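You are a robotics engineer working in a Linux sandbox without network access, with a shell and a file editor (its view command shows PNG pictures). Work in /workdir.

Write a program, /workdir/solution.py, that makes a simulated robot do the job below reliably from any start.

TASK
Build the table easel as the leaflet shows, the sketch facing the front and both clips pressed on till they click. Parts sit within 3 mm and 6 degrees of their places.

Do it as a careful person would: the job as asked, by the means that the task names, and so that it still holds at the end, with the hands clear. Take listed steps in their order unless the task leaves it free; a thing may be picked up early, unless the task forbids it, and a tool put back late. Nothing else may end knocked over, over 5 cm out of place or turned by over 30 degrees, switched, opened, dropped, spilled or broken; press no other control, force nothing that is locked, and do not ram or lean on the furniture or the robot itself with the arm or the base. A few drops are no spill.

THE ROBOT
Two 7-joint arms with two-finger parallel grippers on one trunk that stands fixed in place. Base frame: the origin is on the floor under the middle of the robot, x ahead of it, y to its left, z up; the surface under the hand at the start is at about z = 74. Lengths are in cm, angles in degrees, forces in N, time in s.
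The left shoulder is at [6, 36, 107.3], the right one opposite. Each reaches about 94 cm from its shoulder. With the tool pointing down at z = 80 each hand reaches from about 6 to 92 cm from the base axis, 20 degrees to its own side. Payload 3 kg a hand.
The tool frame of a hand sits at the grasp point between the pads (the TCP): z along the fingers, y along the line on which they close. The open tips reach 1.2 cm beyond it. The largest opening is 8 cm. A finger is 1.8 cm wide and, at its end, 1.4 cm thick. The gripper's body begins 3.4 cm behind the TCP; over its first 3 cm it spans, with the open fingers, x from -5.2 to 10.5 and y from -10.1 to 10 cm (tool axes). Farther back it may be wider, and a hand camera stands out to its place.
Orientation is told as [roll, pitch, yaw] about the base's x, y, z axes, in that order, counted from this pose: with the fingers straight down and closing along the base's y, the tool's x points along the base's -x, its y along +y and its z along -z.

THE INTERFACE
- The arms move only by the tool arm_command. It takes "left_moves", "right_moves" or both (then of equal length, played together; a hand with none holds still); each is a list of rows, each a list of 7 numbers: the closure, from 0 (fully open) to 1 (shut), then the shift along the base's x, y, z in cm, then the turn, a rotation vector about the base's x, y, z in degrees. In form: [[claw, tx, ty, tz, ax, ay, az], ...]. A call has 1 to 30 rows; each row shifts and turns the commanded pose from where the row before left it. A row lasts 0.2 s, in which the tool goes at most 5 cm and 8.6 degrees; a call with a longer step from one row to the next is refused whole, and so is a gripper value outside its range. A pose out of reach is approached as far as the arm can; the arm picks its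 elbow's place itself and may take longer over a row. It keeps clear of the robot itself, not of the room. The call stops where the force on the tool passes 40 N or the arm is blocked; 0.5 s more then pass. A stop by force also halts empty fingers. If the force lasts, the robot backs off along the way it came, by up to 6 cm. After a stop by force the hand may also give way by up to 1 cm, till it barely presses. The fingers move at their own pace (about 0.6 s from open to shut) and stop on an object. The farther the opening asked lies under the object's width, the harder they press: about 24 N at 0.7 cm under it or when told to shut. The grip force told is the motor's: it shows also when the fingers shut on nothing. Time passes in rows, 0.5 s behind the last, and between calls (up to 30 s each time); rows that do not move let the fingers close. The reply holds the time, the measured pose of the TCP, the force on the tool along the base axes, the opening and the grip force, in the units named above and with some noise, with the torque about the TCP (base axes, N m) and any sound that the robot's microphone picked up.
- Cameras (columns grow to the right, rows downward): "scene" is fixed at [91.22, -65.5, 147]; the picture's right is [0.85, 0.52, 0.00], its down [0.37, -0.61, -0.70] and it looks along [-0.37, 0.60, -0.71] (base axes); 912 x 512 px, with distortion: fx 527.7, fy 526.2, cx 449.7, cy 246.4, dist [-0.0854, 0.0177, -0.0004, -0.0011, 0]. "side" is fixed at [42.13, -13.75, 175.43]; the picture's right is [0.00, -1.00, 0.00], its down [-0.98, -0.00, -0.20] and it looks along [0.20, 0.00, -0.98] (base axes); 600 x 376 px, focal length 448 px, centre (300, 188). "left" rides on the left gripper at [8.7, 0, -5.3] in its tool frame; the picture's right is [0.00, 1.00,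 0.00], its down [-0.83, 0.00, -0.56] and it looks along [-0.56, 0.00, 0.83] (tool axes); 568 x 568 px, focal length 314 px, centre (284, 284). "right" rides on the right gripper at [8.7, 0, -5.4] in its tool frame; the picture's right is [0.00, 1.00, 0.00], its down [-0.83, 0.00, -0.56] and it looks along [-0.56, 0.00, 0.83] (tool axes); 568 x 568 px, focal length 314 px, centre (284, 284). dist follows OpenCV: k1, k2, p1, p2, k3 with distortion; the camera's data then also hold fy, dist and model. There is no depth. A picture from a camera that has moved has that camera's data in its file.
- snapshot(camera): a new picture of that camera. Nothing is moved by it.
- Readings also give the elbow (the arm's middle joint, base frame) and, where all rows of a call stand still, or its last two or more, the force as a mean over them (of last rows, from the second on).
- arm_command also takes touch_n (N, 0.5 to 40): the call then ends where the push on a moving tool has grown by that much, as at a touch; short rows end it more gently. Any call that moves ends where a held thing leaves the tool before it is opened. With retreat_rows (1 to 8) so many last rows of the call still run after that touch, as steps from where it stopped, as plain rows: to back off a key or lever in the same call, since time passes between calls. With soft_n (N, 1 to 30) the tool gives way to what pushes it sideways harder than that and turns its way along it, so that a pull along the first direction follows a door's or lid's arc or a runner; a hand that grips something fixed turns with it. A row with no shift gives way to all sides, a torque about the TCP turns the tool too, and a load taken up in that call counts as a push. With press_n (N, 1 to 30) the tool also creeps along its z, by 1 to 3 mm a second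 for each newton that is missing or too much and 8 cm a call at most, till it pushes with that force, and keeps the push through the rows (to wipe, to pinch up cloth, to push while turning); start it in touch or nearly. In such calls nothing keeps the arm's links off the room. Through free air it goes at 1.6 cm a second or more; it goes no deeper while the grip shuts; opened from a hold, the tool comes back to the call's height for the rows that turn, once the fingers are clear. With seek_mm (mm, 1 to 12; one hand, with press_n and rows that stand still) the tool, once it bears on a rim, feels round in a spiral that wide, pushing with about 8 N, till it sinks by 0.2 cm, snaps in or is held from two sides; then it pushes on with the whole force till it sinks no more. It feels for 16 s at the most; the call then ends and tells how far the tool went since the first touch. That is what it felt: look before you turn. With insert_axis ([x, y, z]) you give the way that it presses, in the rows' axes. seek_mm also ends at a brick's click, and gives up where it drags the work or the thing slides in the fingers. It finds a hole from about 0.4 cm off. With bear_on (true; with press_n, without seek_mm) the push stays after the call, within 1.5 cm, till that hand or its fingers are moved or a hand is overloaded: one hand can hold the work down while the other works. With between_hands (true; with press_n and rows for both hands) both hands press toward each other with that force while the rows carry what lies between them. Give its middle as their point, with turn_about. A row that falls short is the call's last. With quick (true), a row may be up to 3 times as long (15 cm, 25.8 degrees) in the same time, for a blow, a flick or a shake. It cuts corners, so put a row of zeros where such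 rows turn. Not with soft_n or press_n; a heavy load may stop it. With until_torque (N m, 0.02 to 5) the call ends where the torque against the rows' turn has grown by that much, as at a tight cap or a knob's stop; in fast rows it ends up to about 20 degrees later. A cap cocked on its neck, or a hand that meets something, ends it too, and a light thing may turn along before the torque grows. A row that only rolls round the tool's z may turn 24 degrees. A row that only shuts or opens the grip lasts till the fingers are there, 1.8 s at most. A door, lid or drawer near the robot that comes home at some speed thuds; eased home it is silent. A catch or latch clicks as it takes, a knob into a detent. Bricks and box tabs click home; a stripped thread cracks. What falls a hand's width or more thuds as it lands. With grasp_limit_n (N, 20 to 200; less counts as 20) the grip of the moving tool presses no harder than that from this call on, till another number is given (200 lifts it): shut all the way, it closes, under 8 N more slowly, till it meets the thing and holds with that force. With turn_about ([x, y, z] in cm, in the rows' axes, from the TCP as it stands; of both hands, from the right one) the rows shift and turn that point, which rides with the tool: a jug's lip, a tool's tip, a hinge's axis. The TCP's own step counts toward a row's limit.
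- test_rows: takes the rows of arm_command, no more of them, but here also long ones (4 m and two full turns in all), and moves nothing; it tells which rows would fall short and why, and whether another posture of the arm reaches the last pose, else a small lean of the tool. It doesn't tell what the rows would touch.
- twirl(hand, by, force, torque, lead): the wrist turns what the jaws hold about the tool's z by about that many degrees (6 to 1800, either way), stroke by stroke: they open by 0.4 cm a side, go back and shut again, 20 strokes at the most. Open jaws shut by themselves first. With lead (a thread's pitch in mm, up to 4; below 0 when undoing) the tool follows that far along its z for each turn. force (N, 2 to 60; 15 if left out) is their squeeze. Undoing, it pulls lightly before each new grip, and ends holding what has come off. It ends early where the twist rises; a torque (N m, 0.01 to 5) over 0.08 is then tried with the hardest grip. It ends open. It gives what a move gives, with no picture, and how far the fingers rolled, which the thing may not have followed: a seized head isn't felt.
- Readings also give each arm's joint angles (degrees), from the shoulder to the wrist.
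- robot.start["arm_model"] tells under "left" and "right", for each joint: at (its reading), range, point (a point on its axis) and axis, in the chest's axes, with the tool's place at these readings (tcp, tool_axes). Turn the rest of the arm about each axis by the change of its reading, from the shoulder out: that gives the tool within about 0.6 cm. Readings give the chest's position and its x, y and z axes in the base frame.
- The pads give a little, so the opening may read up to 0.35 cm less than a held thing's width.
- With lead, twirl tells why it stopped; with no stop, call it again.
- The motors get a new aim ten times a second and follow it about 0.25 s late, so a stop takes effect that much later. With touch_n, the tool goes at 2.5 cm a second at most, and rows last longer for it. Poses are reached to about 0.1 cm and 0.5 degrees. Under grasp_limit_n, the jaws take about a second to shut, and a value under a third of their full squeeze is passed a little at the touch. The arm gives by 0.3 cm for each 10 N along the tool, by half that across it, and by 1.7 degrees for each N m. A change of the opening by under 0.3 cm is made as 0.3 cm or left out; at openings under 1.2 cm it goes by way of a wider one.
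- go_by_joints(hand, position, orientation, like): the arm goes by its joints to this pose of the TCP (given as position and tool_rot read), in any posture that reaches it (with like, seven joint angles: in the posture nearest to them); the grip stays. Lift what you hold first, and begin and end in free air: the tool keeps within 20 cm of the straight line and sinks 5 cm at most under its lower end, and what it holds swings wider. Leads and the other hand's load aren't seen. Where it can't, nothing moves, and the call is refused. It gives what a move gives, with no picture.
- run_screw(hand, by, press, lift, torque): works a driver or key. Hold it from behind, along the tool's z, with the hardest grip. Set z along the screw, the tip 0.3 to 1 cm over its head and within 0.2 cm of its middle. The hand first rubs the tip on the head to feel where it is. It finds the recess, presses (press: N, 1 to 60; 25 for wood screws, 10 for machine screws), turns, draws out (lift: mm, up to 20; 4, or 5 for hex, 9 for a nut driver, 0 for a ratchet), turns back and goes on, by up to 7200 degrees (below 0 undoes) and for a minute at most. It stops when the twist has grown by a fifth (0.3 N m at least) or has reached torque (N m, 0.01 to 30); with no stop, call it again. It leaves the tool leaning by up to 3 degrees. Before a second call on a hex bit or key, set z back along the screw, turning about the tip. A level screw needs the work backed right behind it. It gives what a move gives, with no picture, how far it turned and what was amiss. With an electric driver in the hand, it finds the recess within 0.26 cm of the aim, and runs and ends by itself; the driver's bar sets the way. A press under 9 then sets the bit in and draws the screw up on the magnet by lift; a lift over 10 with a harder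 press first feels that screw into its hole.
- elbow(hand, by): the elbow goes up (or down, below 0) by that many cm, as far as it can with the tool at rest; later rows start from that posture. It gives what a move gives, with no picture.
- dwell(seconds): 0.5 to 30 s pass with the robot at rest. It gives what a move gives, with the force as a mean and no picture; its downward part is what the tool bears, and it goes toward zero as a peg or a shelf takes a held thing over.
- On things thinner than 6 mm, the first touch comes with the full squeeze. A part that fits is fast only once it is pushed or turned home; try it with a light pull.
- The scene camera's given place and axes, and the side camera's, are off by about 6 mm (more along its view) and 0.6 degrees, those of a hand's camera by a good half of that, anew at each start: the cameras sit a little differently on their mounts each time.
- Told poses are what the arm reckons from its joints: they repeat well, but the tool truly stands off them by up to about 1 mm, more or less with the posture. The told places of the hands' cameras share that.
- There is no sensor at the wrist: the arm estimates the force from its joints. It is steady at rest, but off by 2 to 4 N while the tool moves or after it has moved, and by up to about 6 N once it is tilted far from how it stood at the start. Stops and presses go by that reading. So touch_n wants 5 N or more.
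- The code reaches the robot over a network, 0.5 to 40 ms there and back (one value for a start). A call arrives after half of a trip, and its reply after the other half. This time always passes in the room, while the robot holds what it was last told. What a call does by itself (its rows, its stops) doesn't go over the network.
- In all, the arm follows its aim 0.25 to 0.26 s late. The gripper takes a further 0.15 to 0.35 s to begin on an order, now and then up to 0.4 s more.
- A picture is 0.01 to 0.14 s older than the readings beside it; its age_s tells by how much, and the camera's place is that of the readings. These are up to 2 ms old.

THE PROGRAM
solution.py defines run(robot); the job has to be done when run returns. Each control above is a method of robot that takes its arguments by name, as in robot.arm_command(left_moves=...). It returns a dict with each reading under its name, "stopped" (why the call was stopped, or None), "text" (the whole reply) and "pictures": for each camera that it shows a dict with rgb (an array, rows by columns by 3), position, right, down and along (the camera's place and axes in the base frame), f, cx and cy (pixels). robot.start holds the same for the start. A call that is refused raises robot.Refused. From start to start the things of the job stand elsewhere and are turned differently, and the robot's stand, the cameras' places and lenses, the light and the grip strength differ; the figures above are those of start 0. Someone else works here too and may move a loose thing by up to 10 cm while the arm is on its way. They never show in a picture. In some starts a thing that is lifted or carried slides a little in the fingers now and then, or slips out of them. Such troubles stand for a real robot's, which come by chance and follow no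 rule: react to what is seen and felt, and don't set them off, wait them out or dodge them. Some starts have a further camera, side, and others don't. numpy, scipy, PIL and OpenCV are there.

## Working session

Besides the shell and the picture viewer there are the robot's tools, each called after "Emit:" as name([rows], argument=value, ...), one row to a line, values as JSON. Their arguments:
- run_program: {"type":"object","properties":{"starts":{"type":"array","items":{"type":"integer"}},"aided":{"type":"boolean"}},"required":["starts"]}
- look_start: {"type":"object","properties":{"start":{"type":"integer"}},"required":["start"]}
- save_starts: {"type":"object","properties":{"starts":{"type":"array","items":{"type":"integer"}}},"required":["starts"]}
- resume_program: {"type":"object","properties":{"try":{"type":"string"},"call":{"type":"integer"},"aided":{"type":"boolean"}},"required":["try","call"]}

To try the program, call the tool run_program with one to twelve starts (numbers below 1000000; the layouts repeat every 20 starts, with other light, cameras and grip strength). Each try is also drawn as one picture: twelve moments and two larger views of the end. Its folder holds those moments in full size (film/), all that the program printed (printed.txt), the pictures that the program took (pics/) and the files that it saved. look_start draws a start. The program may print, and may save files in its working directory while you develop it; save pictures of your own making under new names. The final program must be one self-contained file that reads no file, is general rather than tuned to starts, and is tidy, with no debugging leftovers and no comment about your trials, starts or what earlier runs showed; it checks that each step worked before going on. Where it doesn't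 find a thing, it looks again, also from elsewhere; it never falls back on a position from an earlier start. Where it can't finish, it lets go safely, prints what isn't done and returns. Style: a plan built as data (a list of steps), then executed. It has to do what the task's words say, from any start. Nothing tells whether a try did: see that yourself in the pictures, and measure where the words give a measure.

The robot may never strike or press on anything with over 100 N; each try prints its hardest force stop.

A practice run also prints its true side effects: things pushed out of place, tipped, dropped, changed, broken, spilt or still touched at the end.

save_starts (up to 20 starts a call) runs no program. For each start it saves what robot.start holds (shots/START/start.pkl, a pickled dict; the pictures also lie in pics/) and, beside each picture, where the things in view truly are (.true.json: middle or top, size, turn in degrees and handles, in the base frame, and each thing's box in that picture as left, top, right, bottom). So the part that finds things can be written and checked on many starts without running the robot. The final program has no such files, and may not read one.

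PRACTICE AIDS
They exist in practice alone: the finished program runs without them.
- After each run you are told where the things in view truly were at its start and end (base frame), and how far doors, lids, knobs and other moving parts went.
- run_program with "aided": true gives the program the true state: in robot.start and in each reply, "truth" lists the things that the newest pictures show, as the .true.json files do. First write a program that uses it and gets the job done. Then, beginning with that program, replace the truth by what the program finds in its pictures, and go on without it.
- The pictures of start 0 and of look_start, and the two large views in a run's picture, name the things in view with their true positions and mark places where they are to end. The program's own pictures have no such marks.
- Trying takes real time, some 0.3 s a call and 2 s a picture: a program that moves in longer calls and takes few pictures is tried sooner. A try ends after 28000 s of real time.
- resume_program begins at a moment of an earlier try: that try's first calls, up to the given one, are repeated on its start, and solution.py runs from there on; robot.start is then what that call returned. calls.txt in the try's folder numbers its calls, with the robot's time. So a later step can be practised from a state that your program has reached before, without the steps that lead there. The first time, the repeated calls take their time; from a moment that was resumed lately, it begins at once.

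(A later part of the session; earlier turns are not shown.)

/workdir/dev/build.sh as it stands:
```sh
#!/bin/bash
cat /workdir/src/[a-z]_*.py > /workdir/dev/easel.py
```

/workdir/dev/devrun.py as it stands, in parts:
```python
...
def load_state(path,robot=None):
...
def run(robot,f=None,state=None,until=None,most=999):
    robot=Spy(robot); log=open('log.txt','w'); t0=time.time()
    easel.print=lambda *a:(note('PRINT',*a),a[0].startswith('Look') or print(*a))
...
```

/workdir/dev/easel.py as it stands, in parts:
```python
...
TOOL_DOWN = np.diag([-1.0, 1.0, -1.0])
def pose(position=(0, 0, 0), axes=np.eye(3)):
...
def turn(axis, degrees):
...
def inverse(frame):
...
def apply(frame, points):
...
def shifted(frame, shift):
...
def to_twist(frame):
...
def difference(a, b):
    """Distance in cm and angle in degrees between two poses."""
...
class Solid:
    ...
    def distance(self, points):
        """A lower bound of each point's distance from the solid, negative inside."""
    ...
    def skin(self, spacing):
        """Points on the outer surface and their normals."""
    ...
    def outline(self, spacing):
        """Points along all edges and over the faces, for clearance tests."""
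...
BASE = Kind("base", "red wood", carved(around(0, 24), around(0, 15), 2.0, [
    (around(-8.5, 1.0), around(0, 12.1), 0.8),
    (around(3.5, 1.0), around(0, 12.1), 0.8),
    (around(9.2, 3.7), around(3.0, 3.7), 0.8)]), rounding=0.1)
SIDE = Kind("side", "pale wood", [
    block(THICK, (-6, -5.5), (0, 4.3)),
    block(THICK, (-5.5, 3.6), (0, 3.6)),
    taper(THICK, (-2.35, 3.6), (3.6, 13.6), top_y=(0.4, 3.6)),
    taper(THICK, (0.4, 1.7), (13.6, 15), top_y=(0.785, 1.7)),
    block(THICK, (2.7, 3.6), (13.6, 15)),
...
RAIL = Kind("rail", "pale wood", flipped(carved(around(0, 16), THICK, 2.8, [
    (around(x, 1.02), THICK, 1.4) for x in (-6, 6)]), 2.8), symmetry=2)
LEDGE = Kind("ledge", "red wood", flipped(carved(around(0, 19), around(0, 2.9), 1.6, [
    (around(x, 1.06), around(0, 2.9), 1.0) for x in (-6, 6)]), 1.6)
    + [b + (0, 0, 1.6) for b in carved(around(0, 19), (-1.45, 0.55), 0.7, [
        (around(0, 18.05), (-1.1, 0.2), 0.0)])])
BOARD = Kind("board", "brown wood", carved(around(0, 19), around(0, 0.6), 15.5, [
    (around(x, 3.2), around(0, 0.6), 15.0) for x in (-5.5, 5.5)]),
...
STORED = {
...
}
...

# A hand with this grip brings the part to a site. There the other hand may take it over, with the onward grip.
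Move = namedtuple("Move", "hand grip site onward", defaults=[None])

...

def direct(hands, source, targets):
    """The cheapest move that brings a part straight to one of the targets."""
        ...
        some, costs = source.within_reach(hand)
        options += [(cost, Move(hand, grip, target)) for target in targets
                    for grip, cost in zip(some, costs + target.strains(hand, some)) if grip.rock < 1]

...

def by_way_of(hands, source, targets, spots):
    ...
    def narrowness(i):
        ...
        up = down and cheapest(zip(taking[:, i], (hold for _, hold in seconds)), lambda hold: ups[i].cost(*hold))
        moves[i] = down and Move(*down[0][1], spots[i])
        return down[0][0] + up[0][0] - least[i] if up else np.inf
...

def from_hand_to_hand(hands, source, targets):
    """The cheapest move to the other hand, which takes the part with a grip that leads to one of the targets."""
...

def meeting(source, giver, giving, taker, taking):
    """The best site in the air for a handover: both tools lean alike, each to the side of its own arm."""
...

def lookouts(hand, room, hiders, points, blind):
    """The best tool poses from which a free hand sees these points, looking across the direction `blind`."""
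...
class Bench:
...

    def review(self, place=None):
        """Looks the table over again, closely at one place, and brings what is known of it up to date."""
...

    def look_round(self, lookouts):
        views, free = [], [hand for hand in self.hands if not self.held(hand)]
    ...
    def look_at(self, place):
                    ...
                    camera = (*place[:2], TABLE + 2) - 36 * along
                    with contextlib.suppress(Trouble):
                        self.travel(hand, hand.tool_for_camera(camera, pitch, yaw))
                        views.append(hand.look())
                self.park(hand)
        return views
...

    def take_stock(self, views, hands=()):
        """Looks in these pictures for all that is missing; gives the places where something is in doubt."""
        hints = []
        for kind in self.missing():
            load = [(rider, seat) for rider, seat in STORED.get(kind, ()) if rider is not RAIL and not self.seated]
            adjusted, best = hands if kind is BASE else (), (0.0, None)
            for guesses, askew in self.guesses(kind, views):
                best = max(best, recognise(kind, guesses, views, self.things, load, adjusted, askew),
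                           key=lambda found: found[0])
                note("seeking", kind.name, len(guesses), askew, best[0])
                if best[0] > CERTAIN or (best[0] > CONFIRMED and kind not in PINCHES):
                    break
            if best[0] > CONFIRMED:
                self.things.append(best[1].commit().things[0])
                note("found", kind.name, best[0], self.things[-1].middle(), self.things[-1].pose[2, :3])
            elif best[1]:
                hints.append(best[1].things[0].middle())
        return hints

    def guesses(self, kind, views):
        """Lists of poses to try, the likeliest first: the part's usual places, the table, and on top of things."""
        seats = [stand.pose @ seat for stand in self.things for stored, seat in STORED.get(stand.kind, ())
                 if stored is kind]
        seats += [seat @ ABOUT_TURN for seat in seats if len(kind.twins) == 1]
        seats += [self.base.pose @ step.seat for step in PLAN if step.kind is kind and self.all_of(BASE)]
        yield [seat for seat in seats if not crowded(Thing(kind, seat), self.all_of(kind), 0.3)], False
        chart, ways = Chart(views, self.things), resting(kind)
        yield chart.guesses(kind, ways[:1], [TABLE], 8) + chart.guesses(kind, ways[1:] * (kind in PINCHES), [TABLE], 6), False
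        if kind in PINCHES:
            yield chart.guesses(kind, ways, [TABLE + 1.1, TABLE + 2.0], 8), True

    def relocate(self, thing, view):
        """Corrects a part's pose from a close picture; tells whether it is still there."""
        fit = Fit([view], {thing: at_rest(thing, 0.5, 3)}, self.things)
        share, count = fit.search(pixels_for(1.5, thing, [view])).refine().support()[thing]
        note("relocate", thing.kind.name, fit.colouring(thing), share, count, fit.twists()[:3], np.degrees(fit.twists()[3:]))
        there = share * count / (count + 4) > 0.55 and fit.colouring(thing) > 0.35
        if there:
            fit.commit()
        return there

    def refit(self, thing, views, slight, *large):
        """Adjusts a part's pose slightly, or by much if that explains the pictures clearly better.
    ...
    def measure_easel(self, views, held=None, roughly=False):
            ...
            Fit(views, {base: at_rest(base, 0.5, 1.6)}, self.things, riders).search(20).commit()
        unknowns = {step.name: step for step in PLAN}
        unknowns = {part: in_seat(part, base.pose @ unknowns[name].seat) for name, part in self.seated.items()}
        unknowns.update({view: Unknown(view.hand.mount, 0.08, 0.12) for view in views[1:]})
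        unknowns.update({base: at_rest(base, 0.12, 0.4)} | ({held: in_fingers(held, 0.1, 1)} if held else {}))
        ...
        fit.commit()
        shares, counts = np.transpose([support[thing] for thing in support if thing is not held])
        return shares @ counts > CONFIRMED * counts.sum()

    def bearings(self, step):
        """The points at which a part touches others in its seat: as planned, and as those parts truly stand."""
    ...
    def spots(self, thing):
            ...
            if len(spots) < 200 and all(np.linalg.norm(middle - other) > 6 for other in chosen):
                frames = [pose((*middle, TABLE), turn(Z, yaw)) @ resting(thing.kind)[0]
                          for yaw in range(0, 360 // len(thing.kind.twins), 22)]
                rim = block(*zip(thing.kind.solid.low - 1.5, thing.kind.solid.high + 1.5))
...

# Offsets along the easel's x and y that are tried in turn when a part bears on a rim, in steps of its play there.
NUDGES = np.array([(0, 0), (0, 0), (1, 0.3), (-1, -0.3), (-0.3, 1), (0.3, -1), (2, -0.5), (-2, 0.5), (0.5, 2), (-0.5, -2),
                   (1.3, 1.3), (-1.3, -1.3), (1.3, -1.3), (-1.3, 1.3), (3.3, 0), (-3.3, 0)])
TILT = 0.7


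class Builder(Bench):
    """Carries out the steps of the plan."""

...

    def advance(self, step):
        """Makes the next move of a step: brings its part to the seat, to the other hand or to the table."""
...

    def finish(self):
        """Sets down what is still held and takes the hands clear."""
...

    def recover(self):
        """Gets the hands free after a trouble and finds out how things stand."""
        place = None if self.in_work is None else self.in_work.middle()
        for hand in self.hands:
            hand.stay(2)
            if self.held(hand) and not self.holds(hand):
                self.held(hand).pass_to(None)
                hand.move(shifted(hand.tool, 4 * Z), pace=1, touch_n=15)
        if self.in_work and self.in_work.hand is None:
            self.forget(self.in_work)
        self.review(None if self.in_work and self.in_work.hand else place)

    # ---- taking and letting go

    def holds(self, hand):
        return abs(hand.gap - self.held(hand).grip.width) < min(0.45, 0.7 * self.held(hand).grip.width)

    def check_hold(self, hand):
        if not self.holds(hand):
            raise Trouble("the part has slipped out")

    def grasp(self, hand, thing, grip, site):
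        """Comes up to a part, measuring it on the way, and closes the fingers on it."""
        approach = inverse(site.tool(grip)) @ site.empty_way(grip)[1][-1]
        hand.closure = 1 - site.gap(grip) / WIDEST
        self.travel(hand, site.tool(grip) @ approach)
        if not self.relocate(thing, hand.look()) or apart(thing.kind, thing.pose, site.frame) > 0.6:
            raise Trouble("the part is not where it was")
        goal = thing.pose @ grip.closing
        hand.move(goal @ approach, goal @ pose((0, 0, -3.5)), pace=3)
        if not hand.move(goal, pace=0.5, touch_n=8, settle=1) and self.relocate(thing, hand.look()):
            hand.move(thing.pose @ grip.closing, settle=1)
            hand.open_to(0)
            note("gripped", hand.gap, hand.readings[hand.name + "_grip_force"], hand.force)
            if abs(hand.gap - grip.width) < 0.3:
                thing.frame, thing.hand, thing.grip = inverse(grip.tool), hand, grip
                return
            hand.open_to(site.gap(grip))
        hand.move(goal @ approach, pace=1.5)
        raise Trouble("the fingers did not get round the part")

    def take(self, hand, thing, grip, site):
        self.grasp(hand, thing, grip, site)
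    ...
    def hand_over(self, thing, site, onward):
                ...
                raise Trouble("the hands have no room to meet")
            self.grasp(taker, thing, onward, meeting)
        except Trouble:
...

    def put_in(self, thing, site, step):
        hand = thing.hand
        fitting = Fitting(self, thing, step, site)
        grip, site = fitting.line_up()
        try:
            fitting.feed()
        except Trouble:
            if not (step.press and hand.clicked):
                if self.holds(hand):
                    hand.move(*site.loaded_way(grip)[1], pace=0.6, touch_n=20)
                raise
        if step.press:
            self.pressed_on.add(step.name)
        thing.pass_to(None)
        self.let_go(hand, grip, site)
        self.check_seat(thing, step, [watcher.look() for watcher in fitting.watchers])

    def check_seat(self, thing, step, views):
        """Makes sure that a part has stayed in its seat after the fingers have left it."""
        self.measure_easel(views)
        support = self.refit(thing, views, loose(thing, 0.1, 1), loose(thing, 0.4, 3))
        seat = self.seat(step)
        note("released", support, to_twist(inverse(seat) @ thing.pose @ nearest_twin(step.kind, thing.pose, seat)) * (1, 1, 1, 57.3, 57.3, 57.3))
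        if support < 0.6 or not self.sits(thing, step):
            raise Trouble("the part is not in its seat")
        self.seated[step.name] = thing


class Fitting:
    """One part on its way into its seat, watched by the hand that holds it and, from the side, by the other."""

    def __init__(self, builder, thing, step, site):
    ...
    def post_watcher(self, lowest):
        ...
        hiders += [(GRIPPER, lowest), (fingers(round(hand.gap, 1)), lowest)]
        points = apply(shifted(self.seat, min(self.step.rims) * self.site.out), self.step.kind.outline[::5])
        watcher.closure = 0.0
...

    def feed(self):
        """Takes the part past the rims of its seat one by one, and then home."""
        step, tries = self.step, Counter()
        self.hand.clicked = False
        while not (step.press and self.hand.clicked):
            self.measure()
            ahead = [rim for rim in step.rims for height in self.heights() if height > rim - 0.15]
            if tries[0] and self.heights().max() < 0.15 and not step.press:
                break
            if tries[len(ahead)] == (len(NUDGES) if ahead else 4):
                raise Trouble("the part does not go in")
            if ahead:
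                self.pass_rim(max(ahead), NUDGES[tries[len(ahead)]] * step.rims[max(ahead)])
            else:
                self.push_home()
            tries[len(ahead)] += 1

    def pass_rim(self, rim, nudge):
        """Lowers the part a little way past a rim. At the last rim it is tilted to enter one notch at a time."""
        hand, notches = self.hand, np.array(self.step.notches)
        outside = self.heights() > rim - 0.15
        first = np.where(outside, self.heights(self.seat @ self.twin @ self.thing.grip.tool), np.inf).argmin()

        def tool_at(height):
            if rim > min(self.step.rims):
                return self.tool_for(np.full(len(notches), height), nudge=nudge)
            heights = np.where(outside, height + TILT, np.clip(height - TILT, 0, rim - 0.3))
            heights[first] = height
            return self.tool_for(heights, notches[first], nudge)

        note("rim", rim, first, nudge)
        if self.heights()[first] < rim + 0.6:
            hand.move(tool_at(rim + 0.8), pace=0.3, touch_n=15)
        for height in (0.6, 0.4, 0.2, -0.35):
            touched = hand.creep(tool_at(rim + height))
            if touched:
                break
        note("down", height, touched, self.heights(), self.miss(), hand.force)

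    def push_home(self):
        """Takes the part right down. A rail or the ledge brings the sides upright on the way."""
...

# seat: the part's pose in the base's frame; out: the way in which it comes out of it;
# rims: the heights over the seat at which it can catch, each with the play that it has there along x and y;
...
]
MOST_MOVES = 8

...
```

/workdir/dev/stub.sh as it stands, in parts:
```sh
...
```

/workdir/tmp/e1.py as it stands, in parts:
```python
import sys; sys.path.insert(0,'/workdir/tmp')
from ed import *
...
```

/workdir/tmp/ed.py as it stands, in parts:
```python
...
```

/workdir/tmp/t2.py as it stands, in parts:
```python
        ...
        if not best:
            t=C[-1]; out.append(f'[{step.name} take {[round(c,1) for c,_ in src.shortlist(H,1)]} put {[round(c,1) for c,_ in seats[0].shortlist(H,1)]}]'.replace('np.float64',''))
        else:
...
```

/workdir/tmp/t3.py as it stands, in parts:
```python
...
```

```bash
cd /workdir; cat > tmp/e2.py <<'E'
import sys; sys.path.insert(0,'/workdir/tmp')
from ed import *
between('h','def from_hand_to_hand','def meeting','''def crowding(ours, theirs):
    """What it costs to have two grippers on a part at once, for every pair of these grips."""
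    radii, costs = GRIPPER_BALLS[:, 3], []
    balls = np.vstack([apply(grip.tool, GRIPPER_BALLS[:, :3]) for grip in theirs])
    ways = np.array([grip.tool[:3, 2] for grip in theirs])
    for grip in ours:
        gaps = (cdist(balls, apply(grip.tool, GRIPPER_BALLS[:, :3])) - radii).min(1).reshape(len(theirs), -1)
        gaps, angles = (gaps - radii).min(1), np.degrees(np.arccos(np.clip(ways @ grip.tool[:3, 2], -1, 1)))
        costs.append(np.where(gaps > HANDS_APART, np.maximum(6 - gaps, 0) ** 2 / 4, np.inf)
                     + np.maximum(angles - 100, 0) / 20)
    return np.array(costs)


def from_hand_to_hand(hands, source, targets, and_back=False):
    """The cheapest move to the other hand, which takes the part with a grip that leads to one of the targets.

    With `and_back` it takes it with one from which the first hand can get such a grip.
    """
    options = []
    for giver, taker in (hands, hands[::-1]):
        firsts = shortlist([giver], source, 60)
        lasts = [entry for target in targets if firsts for entry in shortlist([giver if and_back else taker], target, 60)
                 if entry[1][1].rock < 1]
        if lasts:
            (here, givings), (there, takings) = (
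                (np.array([cost for cost, _ in some]), [grip for _, (_, grip) in some]) for some in (firsts, lasts))
            if and_back:
                middles = [grip for grip in grips(source.kind) if grip.slack > 1 > grip.rock]
                there = (crowding(takings, middles) + there[:, None]).min(0) + [grip.cost / 4 for grip in middles]
                takings = middles
            costs = here[:, None] + there + crowding(givings, takings)
            options += [(costs[i, j], (giver, givings[i], taker, takings[j])) for i, j in np.argwhere(costs < 25)]
    found, tried = [], []
    for cost, (giver, giving, taker, taking) in sorted(options, key=lambda entry: entry[0])[:2000]:
        relation = inverse(giving.tool) @ taking.tool
        if len(found) < 4 and len(tried) < 25 and not any(
                hand is giver and difference(relation, other)[1] < 12 for hand, other in tried):
            tried.append((giver, relation))
            found += [(cost + more, Move("hand over", giver, giving, site, taking))
                      for more, site in meeting(source, giver, giving, taker, taking)]
    return sorted(found, key=lambda entry: entry[0])[:1]


''')
sub('h','''# A hand with this grip brings the part to a site. There the other hand may take it over, with the onward grip.
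Move = namedtuple("Move", "hand grip site onward", defaults=[None])''','''# A hand with this grip brings the part to a site. There the other hand may take it over, with the onward grip.
Move = namedtuple("Move", "action hand grip site onward", defaults=[None])''')
sub('h','''def direct(hands, source, targets):''','''def direct(hands, source, targets, action="put in"):''')
sub('h','''        options += [(cost, Move(hand, grip, target)) for target in targets
                    for grip, cost in zip(some, costs + target.strains(hand, some)) if grip.rock < 1]''','''        options += [(cost, Move(action, hand, grip, target)) for target in targets
                    for grip, cost in zip(some, costs + target.strains(hand, some)) if grip.rock < 1]''')
sub('h','Move(*down[0][1], spots[i])','Move("set down", *down[0][1], spots[i])')
sub('h','def lookouts','''def dragged(hands, source, bare):
    """The cheapest move that slides a lying part over the table to where the fingers can get round it."""
    kind, start, room = source.kind, source.frame, source.room
    corners, middle = apply(start, kind.solid.corners), apply(start, kind.skin.mean(0))
    top = corners[:, 2].max()
    if isinstance(source, InHand) or top > TABLE + 3.5:
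        return []
    low = room.points[(room.points[:, 2] < top + 0.5) & (np.linalg.norm(room.points - middle, axis=1) < 25)]
    free = cKDTree(np.vstack([bare, apply(start, kind.skin)[:, :2]]))
    presses = [Grip(tool, tool, 0.0, 0.0, 1.2) for tool in (
        inverse(start) @ pose((*middle[:2], top + 1.7), turn(Z, yaw) @ TOOL_DOWN) for yaw in range(0, 360, 15))]

    def elbow_room(frame):
        return kind.solid.distance(apply(inverse(frame), low)).min(initial=3)
    options = []
    for heading, far, spin in itertools.product(range(0, 360, 15), (2.5, 4.5, 7, 10), (0, -25, 25)):
        end = pose(middle + far * turn(Z, heading) @ X, turn(Z, spin)) @ pose(-middle) @ start
        if (free.query(apply(end, kind.solid.corners)[:, :2])[0].max() < 0.9
                and all(elbow_room(frame) > min(elbow_room(start), 0.4) - 0.1 for frame in divided([start, end], 1, 6))):
            options.append((far / 5 + abs(spin) / 20 + 3 - elbow_room(end), Site(kind, end, room, taking=True)))
    found = []
    for cost, site in sorted(options, key=lambda entry: entry[0])[:16]:
        costs = [(more, (hand, grip)) for hand in hands for grip, more in zip(presses, source.strains(hand, presses))]
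        found += [(cost + pressing + pinching, Move("drag", *press, site))
                  for pressing, press in cheapest(costs, lambda press: source.cost(*press, loaded=False)
                                                  + site.cost(*press, loaded=False))
                  for pinching, _ in shortlist(hands, site, 1)]
    return sorted(found, key=lambda entry: entry[0])[:1]


def lookouts''')
sub('h','''    kind, start, room = source.kind, source.frame, source.room
''','''    if isinstance(source, InHand):
        return []
    kind, start, room = source.kind, source.frame, source.room
''')
sub('h','if isinstance(source, InHand) or top > TABLE + 3.5:','if top > TABLE + 3.5:')

# ---- bench
between('i','    def review(self','    def look_round','''    def review(self, place=None, doubted=None):
        """Looks the table over again, closely at one place, and brings what is known of it up to date."""
        views = self.look_at(place) if place is not None else []
        for hand in self.hands:
            self.park(hand)
        views += self.look_round(LOOKOUTS)
        if doubted in self.things:
            self.reconsider(doubted, views)
        self.take_stock(views)
        if self.all_of(BASE) and not self.measure_easel(views, roughly=True):
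            self.forget(self.base, *self.seated.values())
        for thing in sorted(self.things, key=lambda thing: list(KIT).index(thing.kind)):
            if thing.hand is None:
                share, count = Fit(views, {thing: at_rest(thing, 0.05, 0.5)}, self.things).refine().support()[thing]
                if share < 0.6 and count > 20:
                    note("doubt", thing.kind.name, share, count)
                    self.reconsider(thing, views)
        self.search(views, self.take_stock(views))
        self.sort_out()
        for step in PLAN:  # dev
            if step.name in self.seated:  # dev
                thing, seat = self.seated[step.name], self.base.pose @ step.seat  # dev
                note("  seated", step.name, to_twist(inverse(seat) @ thing.pose @ nearest_twin(step.kind, thing.pose, seat)) * (1, 1, 1, 57.3, 57.3, 57.3))
        if not any(map(self.held, self.hands)):
            self.bare = Chart(views, self.things).backdrop()[2]

    def reconsider(self, thing, views):
        """Keeps a thing's pose, unless another one explains the pictures clearly better or none does."""
        present = Fit(views, {thing: at_rest(thing, 0.05, 0.5)}, self.things).refine().quality(thing)
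        self.things.remove(thing)
        quality, fit = self.find(thing.kind, views, [thing.pose])
        note("reconsider", thing.kind.name, present, quality)
        if quality > max(present + 0.12, CONFIRMED):
            thing.frame = fit.commit().things[0].frame
            note("moved", thing.middle(), thing.pose[2, :3])
        elif present < 0.3:
            return self.forget(thing)
        self.things.append(thing)

    def forget(self, *things):
        self.things = [thing for thing in self.things if thing not in things]
        self.seated = {name: thing for name, thing in self.seated.items() if thing not in things}

    def sort_out(self):
        """Works out which parts are in their seats. Of a clip, only its click tells."""
        self.seated = {}
        for step in PLAN if self.all_of(BASE) else ():
            for thing in self.all_of(step.kind):
                there = apart(step.kind, thing.pose, self.seat(step)) < 1.5
                if there and thing.hand is None and (step.name in self.pressed_on if step.press else self.sits(thing, step)):
                    self.seated[step.name] = thing

    def undone(self):
        return [step for step in PLAN if step.name not in {*self.seated, *self.pressed_on}]

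    def sits(self, thing, step):
        """Whether a part is right down in its seat. It may lean there, as the rails will set a side upright."""
        seat = self.seat(step)
        miss = inverse(seat) @ thing.pose @ nearest_twin(step.kind, thing.pose, seat)
        feet = apply(miss, np.outer(step.notches, X)) - np.outer(step.notches, X)
        return bool((np.abs(feet) < (0.3, 0.5, 0.2)).all()) and difference(miss, np.eye(4))[1] < 5.5

''')
between('i','    def take_stock(self','    def refit','''    def take_stock(self, views, hands=()):
        """Looks in these pictures for all that is missing; gives the places where something is in doubt."""
        hints = []
        for kind in self.missing():
            quality, fit = self.find(kind, views, hands=hands if kind is BASE else ())
            if quality > CONFIRMED:
                self.things.append(fit.commit().things[0])
                note("found", kind.name, quality, self.things[-1].middle(), self.things[-1].pose[2, :3])
            elif fit:
                hints.append(fit.things[0].middle())
        return hints

    def find(self, kind, views, former=(), hands=()):
        """The quality and the fit of the best pose for one more thing of this kind."""
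        load = [(rider, seat) for rider, seat in STORED.get(kind, ()) if rider is not RAIL and not self.seated]
        best = 0.0, None
        for guesses, askew in self.guesses(kind, views, former):
            best = max(best, recognise(kind, guesses, views, self.things, load, hands, askew), key=lambda found: found[0])
            note("seeking", kind.name, len(guesses), askew, best[0])
            if best[0] > CERTAIN or (best[0] > CONFIRMED and kind not in PINCHES):
                break
        return best

    def guesses(self, kind, views, former):
        """Lists of poses to try, the likeliest first: the part's usual places, the table, and on top of things."""
        seats = [stand.pose @ seat for stand in self.things for stored, seat in STORED.get(stand.kind, ())
                 if stored is kind]
        seats += [seat @ ABOUT_TURN for seat in seats if len(kind.twins) == 1]
        seats += [self.base.pose @ step.seat for step in PLAN if step.kind is kind and self.all_of(BASE)]
        seats = [seat for seat in seats if not crowded(Thing(kind, seat), self.all_of(kind), 0.3)]
        yield [*former, *seats], False
        chart, ways = Chart(views, self.things), resting(kind)
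        lying = chart.guesses(kind, ways[1:], [TABLE], 6) if kind in PINCHES else []
        yield chart.guesses(kind, ways[:1], [TABLE], 8) + lying, False
        if kind in PINCHES:
            yield [*former, *chart.guesses(kind, ways, [TABLE + 1.1, TABLE + 2.0], 8)], True

    def relocate(self, thing, view, freedom=at_rest):
        """Corrects a part's pose from a close picture; tells whether it is still there."""
        fit = Fit([view], {thing: freedom(thing, 0.5, 3)}, self.things)
        share, count = fit.search(pixels_for(1.5, thing, [view])).refine().support()[thing]
        note("relocate", thing.kind.name, fit.colouring(thing), share, count, getattr(fit, "detail", {}).get(thing), fit.twists()[:3], np.degrees(fit.twists()[3:]))
        there = share * count / (count + 4) > 0.55 and fit.colouring(thing) > 0.35
        if there:
            fit.commit()
        return there

''')
sub('i','''                frames = [pose((*middle, TABLE), turn(Z, yaw)) @ resting(thing.kind)[0]
''','''                frames = [pose((*middle, TABLE), turn(Z, yaw))
''')
sub('i','''        unknowns = {step.name: step for step in PLAN}
        unknowns = {part: in_seat(part, base.pose @ unknowns[name].seat) for name, part in self.seated.items()}
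''','''        unknowns = {self.seated[step.name]: in_seat(self.seated[step.name], base.pose @ step.seat)
                    for step in PLAN if step.name in self.seated}
''')
sub('i','''        fit.commit()
        shares, counts = np.transpose([support[thing] for thing in support if thing is not held])
        return shares @ counts > CONFIRMED * counts.sum()
''','''        shares, counts = np.transpose([support[thing] for thing in support if thing is not held])
        fit.commit()
        return shares @ counts > CONFIRMED * counts.sum()
''')

# ---- work
between('j','# Offsets along the easel','class Builder','''# Offsets along the easel's x and y that are tried in turn when a part bears on a rim, in steps of its play there.
NUDGES = np.array([(0, 0), (0, 0), (0.8, 0.8), (-0.8, -0.8), (0.8, -0.8), (-0.8, 0.8), (0, 0), (1.6, 0), (0, 1.6),
                   (-1.6, 0), (0, -1.6), (1.6, 1.6), (-1.6, -1.6), (1.6, -1.6), (-1.6, 1.6), (2.7, 2.7), (-2.7, -2.7)])
# How much higher one notch of a bar is held while the other one enters.
TILT = 0.7


''')
between('j','    def advance(self','    def finish','''    def next_step(self):
        """Of two like parts, the one for the farther seat comes first, so that none is carried over the other."""
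        peers = [step for step in self.undone() if step.number == self.undone()[0].number]
        parts = self.loose_parts(peers[0].kind)
        if not (parts and self.all_of(BASE)):
            return peers[0]
        return max(peers, key=lambda step: np.linalg.norm(self.seat(step)[:3, 3] - parts[0].middle()))

    def loose_parts(self, kind):
        return [thing for thing in self.all_of(kind) if thing not in self.seated.values()]

    def advance(self, step):
        """Makes the next move of a step: brings its part to the seat, to the other hand or to the table."""
        self.in_work = None
        thing, source, move = self.choose(step)
        self.in_work = thing
        note("way", step.name, move.action, move.hand.name, move.grip.tool[:3, 3], move.grip.width, lean(move.site.tool(move.grip)),
             move.site.frame[:3, 3], move.onward and move.onward.tool[:3, 3])
        self.park(move.hand.partner)
        if move.action == "drag":
            return self.drag(move.hand, thing, move.grip, source, move.site)
        if thing.hand is None:
            self.take(move.hand, thing, move.grip, source)
        if move.action == "hand over":
            self.hand_over(thing, move.site, move.onward)
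        elif move.action == "set down":
            self.set_down(thing, move.site)
        else:
            self.put_in(thing, move.site, step)

    def choose(self, step):
        """The part to use for a step, where it comes from, and its next move."""
        held = [thing for thing in self.things if thing.hand]
        if held and held[0].kind is not step.kind:
            return held[0], None, self.move_aside(held[0])
        parts = held or self.loose_parts(step.kind)
        if not parts:
            raise Trouble(f"the {step.kind.name} is not to be seen")
        cases, hands, seat = [], self.hands, self.seat(step)
        for thing in parts:
            room = self.room(thing)
            source = InHand(thing, room) if held else Site(thing.kind, thing.pose, room, taking=True)
            cases.append((thing, source, [Site(step.kind, seat @ twin, room, self.base.pose[:3, :3] @ step.out,
                                               step.rims[0].height + 0.5) for twin in step.kind.twins]))
        planners = [lambda thing, source, seats: direct(hands, source, seats),
                    lambda thing, source, seats: by_way_of(hands, source, seats, self.spots(thing)),
                    lambda thing, source, seats: from_hand_to_hand(hands, source, seats),
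                    lambda thing, source, seats: from_hand_to_hand(hands, source, seats, and_back=True),
                    lambda thing, source, seats: dragged(hands, source, self.bare)]
        if step.kind in (SIDE, BOARD):
            # These stand poorly on their own.
            planners.insert(3, planners.pop(1))
        for planner in planners:
            found = [(cost + np.linalg.norm(thing.middle() - seat[:3, 3]) / 12, thing, source, move)
                     for thing, source, seats in cases for cost, move in planner(thing, source, seats)]
            if found:
                return min(found, key=lambda entry: entry[0])[1:]
        raise Trouble(f"no grip leads from where the {step.kind.name} is to its seat")

    def move_aside(self, thing):
        """The move that brings a part in a hand to a free spot on the table."""
        found = direct(self.hands, InHand(thing, self.room(thing)), self.spots(thing), "set down")
        if not found:
            raise Trouble(f"there is no place to set the {thing.kind.name} down")
        return found[0][1]

''')
sub('j','''            with contextlib.suppress(Trouble):
                self.park(hand)

''','''            with contextlib.suppress(Trouble):
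                self.travel(hand, pose((44, 27 * hand.outward, 114), TOOL_DOWN))

''')
between('j','    def recover(self','    def take(self','''    def recover(self):
        """Gets the hands free after a trouble and finds out how things stand."""
        place = None if self.in_work is None else self.in_work.middle()
        for hand in self.hands:
            hand.stay(2)
            if self.held(hand) and not self.holds(hand):
                self.forget(self.held(hand))
                hand.move(shifted(hand.tool, 4 * Z), pace=1, touch_n=15)
        if self.in_work and self.in_work.hand and self.in_work in self.things:
            self.review()
        else:
            self.review(place, self.in_work)

    # ---- taking and letting go

    def holds(self, hand):
        return abs(hand.gap - self.held(hand).grip.width) < min(0.45, 0.7 * self.held(hand).grip.width)

    def check_hold(self, hand):
        if not self.holds(hand):
            raise Trouble("the part has slipped out")

    def come_up(self, hand, thing, grip, site, freedom=at_rest):
        """Brings a hand before a part and measures the part from there; gives that pose and the one at the part."""
        approach = inverse(site.tool(grip)) @ site.empty_way(grip)[1][-1]
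        hand.closure = 1 - site.gap(grip) / WIDEST
        self.travel(hand, site.tool(grip) @ approach)
        if not self.relocate(thing, hand.look(), freedom) or apart(thing.kind, thing.pose, site.frame) > 0.6:
            raise Trouble("the part is not where it was")
        goal = thing.pose @ grip.closing
        hand.move(goal @ approach, goal @ pose((0, 0, -3.5)), pace=3)
        return goal @ approach, goal

    def grasp(self, hand, thing, grip, site, freedom=at_rest):
        before, goal = self.come_up(hand, thing, grip, site, freedom)
        if not hand.move(goal, pace=0.5, touch_n=8, settle=1) and self.relocate(thing, hand.look(), freedom):
            hand.move(thing.pose @ grip.closing, settle=1)
            hand.open_to(0)
            note("gripped", hand.gap, hand.readings[hand.name + "_grip_force"], hand.force)
            if abs(hand.gap - grip.width) < (0.3 if grip.rock < 1 else 0.45):
                thing.frame, thing.hand, thing.grip = inverse(grip.tool), hand, grip
                return
            hand.open_to(site.gap(grip))
        hand.move(before, pace=1.5)
        raise Trouble("the fingers did not get round the part")

    def drag(self, hand, thing, press, source, site):
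        """Slides a part over the table under the fingertips."""
        before, goal = self.come_up(hand, thing, press, source)
        hand.move(goal, pace=1)
        if hand.move(goal @ pose(1.0 * Z), pace=0.15, touch_n=5):
            end = site.tool(press)
            hand.move(shifted(end, Z * (hand.tool - end)[2, 3]), pace=0.3, press_n=7)
            thing.frame = site.frame
        hand.aim = hand.tool
        hand.move(hand.tool @ inverse(goal) @ before, pace=1.5, settle=1)
        if not self.relocate(thing, hand.look()):
            raise Trouble("the part did not follow the fingers")

''')
sub('j','self.grasp(taker, thing, onward, meeting)','self.grasp(taker, thing, onward, meeting, loose)')
between('j','    def put_in(self','class Fitting','''    def put_in(self, thing, site, step):
        hand = thing.hand
        fitting = Fitting(self, thing, step, site)
        grip, site = fitting.line_up()
        try:
            fitting.feed()
        except Trouble:
            if not (step.press and hand.clicked):
                if self.holds(hand):
                    fitting.draw_out()
                raise
        if step.press:
            self.pressed_on.add(step.name)
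            with contextlib.suppress(Trouble):
                fitting.centre()
        thing.pass_to(None)
        self.let_go(hand, grip, site)
        self.check_seat(thing, step, [watcher.look() for watcher in fitting.watchers])

    def check_seat(self, thing, step, views):
        """Makes sure that a part has stayed in its seat after the fingers have left it."""
        self.measure_easel(views)
        seat = self.seat(step)
        support = self.refit(thing, views, in_seat(thing, seat), loose(thing, 0.4, 3))
        note("released", support, to_twist(inverse(seat) @ thing.pose @ nearest_twin(step.kind, thing.pose, seat)) * (1, 1, 1, 57.3, 57.3, 57.3))
        if support < 0.55 or not self.sits(thing, step):
            raise Trouble("the part is not in its seat")
        self.seated[step.name] = thing


''')
sub('j','points = apply(shifted(self.seat, min(self.step.rims) * self.site.out), self.step.kind.outline[::5])','points = apply(shifted(self.seat, self.step.rims[-1].height * self.site.out), self.step.kind.outline[::5])')
between('j','    def feed(self',None,'''    def feed(self):
        """Takes the part past the rims of its seat one by one, and then home."""
        step, tries = self.step, Counter()
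        self.hand.clicked = False
        while not (step.press and self.hand.clicked):
            self.measure()
            ahead = [rim for rim in step.rims for height in self.heights() if height > rim.height - 0.15]
            if tries[0] and self.heights().max() < 0.15 and not step.press:
                break
            if tries[len(ahead)] == (len(NUDGES) if ahead else 4):
                raise Trouble("the part does not go in")
            if ahead:
                self.pass_rim(ahead[0], NUDGES[tries[len(ahead)]] * ahead[0].play + (0, ahead[0].aside))
            else:
                self.push_home()
            tries[len(ahead)] += 1

    def pass_rim(self, rim, nudge):
        """Lowers the part a little way past a rim. A bar is tilted, so as to enter one notch at a time."""
        hand, notches = self.hand, np.array(self.step.notches)
        outside = self.heights() > rim.height - 0.15
        first = np.where(outside, self.heights(self.seat @ self.twin @ self.thing.grip.tool), np.inf).argmin()
        floor = max([other.height + 0.3 for other in self.step.rims if other.height < rim.height], default=0)
        roof = min([other.height - 0.3 for other in self.step.rims if other.height > rim.height], default=np.inf)

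        def tool_at(over):
            height = rim.height + over
            heights = np.where(outside, min(height + TILT, roof), np.clip(height - TILT, floor, rim.height - 0.3))
            heights[first] = height
            return self.tool_for(heights, notches[first], nudge)

        note("rim", rim.height, first, nudge)
        if self.heights()[first] < rim.height + 0.4:
            hand.move(tool_at(0.6), pace=0.3, touch_n=15)
        for over in (0.5, 0.2, -0.35):
            touched = hand.creep(tool_at(over))
            if touched:
                break
        note("down", over, touched, self.heights(), self.miss(), hand.force)

    def push_home(self):
        """Takes the part right down. A rail or the ledge brings the sides upright on the way."""
        hand, level = self.hand, np.ones(len(self.step.notches))
        sway = -self.off_centre() * (len(level) > 1), 0
        if not hand.creep(self.tool_for(0.25 * level, nudge=sway)):
            hand.creep(self.tool_for(-0.25 * level, nudge=sway), touch_n=9)
        note("home", 0, self.heights(), self.miss(), hand.force, sway)
        for force in self.step.press:
            if not hand.clicked:
                hand.stay(12, press_n=force, insert_axis=[float(v) for v in -self.site.out])
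                note("pressed", force, hand.clicked, self.heights(), self.miss(), hand.force)
        if self.step.press and not hand.clicked:
            hand.move(self.tool_for((self.step.rims[-1].height + 0.6) * level), pace=0.3, touch_n=15)

    def off_centre(self):
        """How far the seat stands to the right of its place in the plan."""
        return (inverse(self.builder.base.pose @ self.step.seat) @ self.seat)[0, 3]

    def centre(self):
        """Pressing can push the board aside: slides it back to the middle by the clip that is now fast on it."""
        self.hand.stay(2)
        self.hand.aim = self.hand.tool
        for _ in range(3):
            self.measure()
            note("centre", self.off_centre())
            if abs(self.off_centre()) < 0.08:
                return
            self.hand.creep(shifted(self.hand.tool, -self.off_centre() * self.seat[:3, 0]))

    def draw_out(self):
        """Takes the part out of its seat again, held level so that it lifts nothing with it."""
        level = np.ones(len(self.step.notches))
        for height in (self.heights().max(), self.step.rims[0].height + 1.5):
            self.hand.move(self.tool_for(height * level), pace=0.2, touch_n=15)
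''')
between('k','# seat: the part',"MOST_MOVES",'''# number: that of the leaflet's step; seat: the part's pose in the base's frame; notches: where along its length
# it bears; out: the way in which it comes out of its seat; entry: how it is held off its seat while it goes in;
# press: the forces that are tried in turn till it clicks.
Step = namedtuple("Step", "number name kind seat rims notches out entry press", defaults=[(0,), Z, np.eye(4), ()])
# A height over the seat at which the part can catch, its play there along x and y, and how far back it is held.
Rim = namedtuple("Rim", "height play aside", defaults=[0.0])

LEAN = turn(X, -18.6)
BOARD_SEAT = pose((-2.5, -2.66, 5.4), LEAN) @ pose((0, -0.3, 0))
SOCKET_RIMS = [Rim(1.2, (0.06, 0.06))]
# A rail first catches the loose sides' prongs in its notches, and only then drops into theirs.
RAIL_RIMS = [Rim(2.8, (0.06, 0), aside=0.25), Rim(1.4, (0.02, 0.05))]
CLIP_RIMS = [Rim(1.4, (0.03, 0.07)), Rim(0.5, (0.13, 0))]
PLAN = [
    Step(2, "left side", SIDE, pose((-8.5, 0, 0.8)), SOCKET_RIMS),
    Step(2, "right side", SIDE, pose((3.5, 0, 0.8)), SOCKET_RIMS),
    Step(3, "low rail", RAIL, pose((-2.5, 4.8, 2.6)), RAIL_RIMS, (-6, 6)),
    Step(4, "top rail", RAIL, pose((-2.5, 2.2, 13.0)), RAIL_RIMS, (-6, 6)),
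    Step(5, "ledge", LEDGE, pose((-2.5, -3.95, 3.8)), [Rim(0.6, (0.08, 0.08))], (-6, 6)),
    Step(6, "board", BOARD, BOARD_SEAT, [Rim(0.7, (0, 0.1))], entry=pose((0, -0.04, 0), turn(X, 0.7))),
    Step(7, "left clip", CLIP, BOARD_SEAT @ pose((-5.5, 0, 13.6)), CLIP_RIMS, out=LEAN @ Z, press=(18, 30)),
    Step(7, "right clip", CLIP, BOARD_SEAT @ pose((5.5, 0, 13.6)), CLIP_RIMS, out=LEAN @ Z, press=(18, 30)),
    Step(8, "cup", CUP, pose((9.2, 3.0, 0.8)), SOCKET_RIMS),
]
''')
between('k','MOST_MOVES = ',None,'''MOST_MOVES = 12


def note(*a):
    pass


def run(robot):
    builder, moves = Builder(robot), Counter()

    def attempt(work, *arguments):
        try:
            work(*arguments)
        except Trouble as trouble:
            print(f"Looking again, because {trouble}.")
            note("TROUBLE", trouble)
            with contextlib.suppress(Trouble):
                builder.recover()

    attempt(builder.survey)
    while builder.undone() and moves[builder.undone()[0].name] < MOST_MOVES:
        moves[builder.undone()[0].name] += 1
        attempt(builder.advance, builder.next_step())
        if not builder.undone():
            attempt(builder.review)
    builder.finish()
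    left = ", ".join(step.name for step in builder.undone())
    print(f"Not done: {left}." if left else "The easel is built.")
''')
E
python3 tmp/e2.py; dev/build.sh; cat > tmp/u2.py <<'E'
import sys,time; sys.path.insert(0,'/workdir/tmp')
from t3 import *
def show(run,n,drop=None):
    b,view=state(run,n); t0=time.time()
    if drop: drop(b)
    step=b.next_step()
    try:
        t,src,m=b.choose(step)
        print(run,step.name,t.middle().round(1),m.action,m.hand.name,m.grip.tool[:3,3].round(1),round(lean(m.site.tool(m.grip))),apply(m.site.frame,t.kind.solid.middle).round(1),yaw_of(m.site.frame@inverse(t.pose)),m.onward and (m.onward.tool[:3,3].round(1),round(lean(m.site.tool(m.onward)))),round(time.time()-t0))
    except Trouble as e: print(run,step.name,e,round(time.time()-t0))
if __name__=='__main__':
  if len(sys.argv)>1:
    for a in sys.argv[1:]: show('runs/'+a.split(':')[0],int(a.split(':')[1]))
  else:
    for run,n in [('runs/028_start3',111),('runs/027_start5',210),('runs/028_start6',115),('runs/028_start12',115)]: show(run,n)
    show('runs/028_start3',111,lambda b:b.forget(b.all_of(RAIL)[0]))
E
python3 tmp/u2.py 2>&1 | sed 's/np.float64//g; s/array//g'
```

```text
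runs/028_start3 low rail [50.5 16.2 74.5] hand over right [8.5 1.2 1.4] 50 [58.2  2.4 92.4] -28.01 (([-3. ,  0. ,  2.6]), 37) 9
runs/027_start5 top rail [33.3 26.1 74.6] drag right [0.  2.2 1.4] 0 [30.1 29.3 74.6] 0.0 None 8
runs/028_start6 right side [69.3 19.3 74.4] hand over left [-1.   1.6 11. ] 38 [58.  -8.7 92.7] 38.25 (([ 0. , -4.6,  2. ]), 52) 4
runs/028_start12 right side [62.5  7.7 76.4] hand over left [-1.2  1.7 11.6] 45 [57.6  1.2 99.8] -175.83 (([ 0. , -4.6,  2. ]), 48) 4
runs/028_start3 low rail [54.3 20.9 74.5] hand over right [7.6 1.1 1.4] 48 [59.5  1.5 92.8] -51.02 (([-3. ,  0. ,  2.6]), 41) 7
```

```bash
cd /workdir; dev/stub.sh runs/028_start3/state_111.pkl "most=2"; cat solution.py
```

```text
import sys; sys.path.insert(0,'/workdir/dev')
import devrun
def run(robot): devrun.run(robot,state='/workdir/runs/028_start3/state_111.pkl',most=2)
```

Emit:
resume_program(try="028_start3", call=111)

```text
start 3: the program ran to its end; ended at 276 s after 65 calls; force stops 0; side effects: none; picture: runs/030_start3/film.png
truly, at the start (base frame, cm): easel base middle [65.5, 0.0, 75.0], turned -90.0 degrees; easel side middle [74.5, 26.9, 82.1], turned -98.0 degrees; easel side middle [73.4, 19.0, 82.1], turned -98.0 degrees; cross rail middle [50.6, 16.2, 74.4], turned -91.0 degrees; cross rail middle [54.3, 20.9, 74.4], turned 87.0 degrees; pencil ledge middle [61.3, -27.6, 75.1], turned 91.0 degrees; drawing board middle [81.4, -29.4, 82.2], turned -93.0 degrees; stump cup middle [85.9, 1.8, 77.0], turned 13.0 degrees; board clip middle [74.4, -25.1, 77.9], turned -93.0 degrees; board clip middle [74.0, -33.1, 77.9], turned -93.0 degrees; board holder middle [77.4, -29.2, 76.0], turned -93.0 degrees; slotted rack middle [69.0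, 23.6, 74.9], turned -98.0 degrees; brown mailer left inner wall middle [59.6, -51.6, 74.1], turned to 0.0 degrees (shut 90.0, open 0.0); eraser pack middle [77.0, -47.0, 74.9], turned -83.0 degrees; brown mailer left wall top middle [59.6, -54.5, 74.1], turned to 0.0 degrees (shut 90.0, open 0.0); brown mailer left outer wall middle [59.6, -57.5, 74.1], turned to -0.0 degrees (shut 90.0, open 0.0)
truly, at the end (base frame, cm): easel base middle [65.5, 0.0, 75.0], turned -90.0 degrees; easel side middle [65.6, 8.5, 82.3], turned -90.0 degrees; easel side middle [65.6, -3.5, 82.3], turned -90.0 degrees; cross rail middle [70.4, 2.5, 78.0], turned -90.0 degrees; cross rail middle [54.3, 20.9, 74.4], turned 87.0 degrees; pencil ledge middle [61.3, -27.6, 75.1], turned 91.0 degrees; drawing board middle [81.4, -29.4, 82.2], turned -93.0 degrees; stump cup middle [85.9, 1.8, 77.0], turned 13.0 degrees; board clip middle [74.4, -25.1, 77.9], turned -93.0 degrees; board clip middle [74.0, -33.1, 77.9], turned -93.0 degrees; slotted rack middle [69.0, 23.6, 74.9], turned -98.0 degrees; easel leaflet middle [101.2, -8.8, 87.3], turned -86.0 degrees; board holder middle [77.4, -29.2, 76.0], turned -93.0 degrees
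truly, parts that move: brown mailer left inner wall turns from 90 (shut) to 0 (open) degrees: 0 at the start, 0 to 0 on the way, 0 at the end; brown mailer left wall top turns from 90 (shut) to 0 (open) degrees: 0 at the start, 0 to 0 on the way, 0 at the end; brown mailer left outer wall turns from 90 (shut) to 0 (open) degrees: -0 at the start, -0 to -0 on the way, -0 at the end; brown mailer left back ear turns from 90 (shut) to 0 (open) degrees: 0 at the start, 0 to 0 on the way, 0 at the end; brown mailer front wall turns from 90 (shut) to 0 (open) degrees: 0 at the start, 0 to 0 on the way, 0 at the end
```

```bash
cd /workdir; grep -v " measure " runs/030_start3/log.txt | cut -c1-150
```

```text
111 181s ==== low rail
111 181s way low rail hand over right [8.5 1.2 1.4] 2.8 50.12 [59.02 1.93 91.32] [-3 0 2.6]
114 201s relocate rail 0.98 1 109 (1 [1 1 1]) [0 0.07 -0.01] [0.21 -0.05 -0.02]
117 204s relocate rail 0.96 1 103 (1 [1 1 1]) [0.03 0 0.04] [-0.08 -0.21 -0.02]
119 207s gripped 2.7 29 [0.6 -2.6 0.2]
125 218s relocate rail 0.97 0.94 133 (0.94 [0.87 0.95 0.94]) [0.05 0.01 -0.04] [0.02 0.28 0.03]
128 221s relocate rail 0.9 0.76 117 (0.85 [0.56 0.93 0.73]) [0.06 0.01 -0.2] [0.48 -0.04 0.1]
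130 223s gripped 0.85 29.1 [-0.7 1.6 1.8]
134 231s ==== low rail
134 231s way low rail put in left [-3 0 2.6] 0.9 7.43 [70.27 2.49 76.62] None
136 234s at [18.79 18.79] [[0.08 -0.03] [0.05 -0.03]] 0.03
138 241s watcher [15.76 -26.85 14.05] 28.13
140 241s at [18.82 18.82] [[0.06 -0.03] [0.03 -0.01]] 0.04
144 248s at [3.75 3.79] [[-0.03 0.11] [-0.03 0.1]] 0
144 248s rim 2.8 0 [0 0.25]
147 253s down -0.35 False [2.44 3.14] [[-0.02 0.28] [-0.04 0.27]] [0.5 0.1 0.3]
149 253s at [2.45 3.2] [[-0.02 0.28] [-0.05 0.3]] 0
149 253s rim 2.8 1 [0 0.25]
153 258s down -0.35 False [1.74 2.49] [[0.01 0.24] [-0.02 0.18]] [-0.2 -0.2 0]
155 258s at [1.71 2.48] [[0.02 0.24] [-0.04 0.17]] 0.03
155 258s rim 1.4 0 [0 0]
159 263s down -0.35 False [1.08 1.79] [[0.02 0.06] [-0.03 0.1]] [0.1 -1 -0.3]
161 263s at [1.11 1.79] [[0.01 0.02] [-0.02 0.08]] 0.01
161 263s rim 1.4 1 [0 0]
165 268s down -0.35 False [0.29 1] [[0 -0.03] [-0.03 -0.06]] [0 -0.2 0.2]
167 268s at [0.31 1.04] [[0.02 0.01] [-0.03 -0.03]] 0.03
169 271s home 0 [0.06 0.04] [[0.08 0.02] [0.04 0.05]] [-2.9 0.7 5.2] (0.05 0)
171 271s at [0.07 0.01] [[0.03 0.02] [0.01 0.03]] 0.02
176 276s released 0.98 [0.05 0.02 0.03 0.01 0.14 -0.03]
176 276s real 114.47
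```

View /workdir/runs/030_start3/film.png

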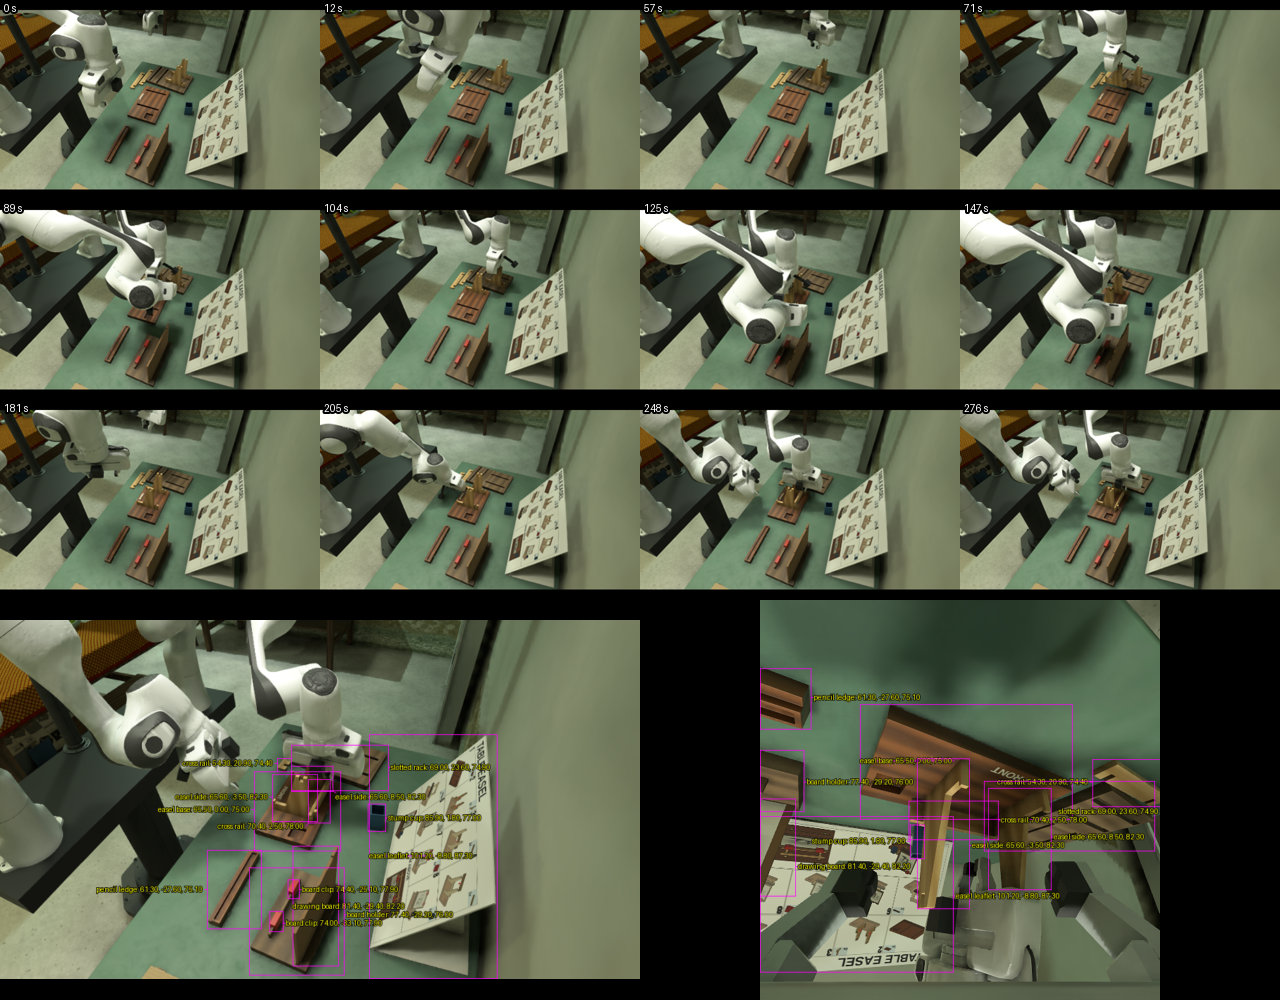

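```bash
cd /workdir; python3 - <<'E'
p='dev/devrun.py'; s=open(p).read()
s=s.replace('''    robot=Spy(robot); log=''','''    if state and ',' in state:
        def gap(path):
            r=load_state('/workdir/'+path.replace('/workdir/',''))[1].hands[0].readings
            return np.abs(np.subtract(r['left_position'],robot.start['left_position'])).sum()+abs(r['t']-robot.start['t'])
        state='/workdir/'+min(state.split(','),key=gap).replace('/workdir/','')
    robot=Spy(robot); log=''')
open(p,'w').write(s)
E
dev/stub.sh runs/027_start5/state_210.pkl,runs/028_start6/state_115.pkl,runs/028_start12/state_115.pkl "most=3"
```

```text
(no output)
```

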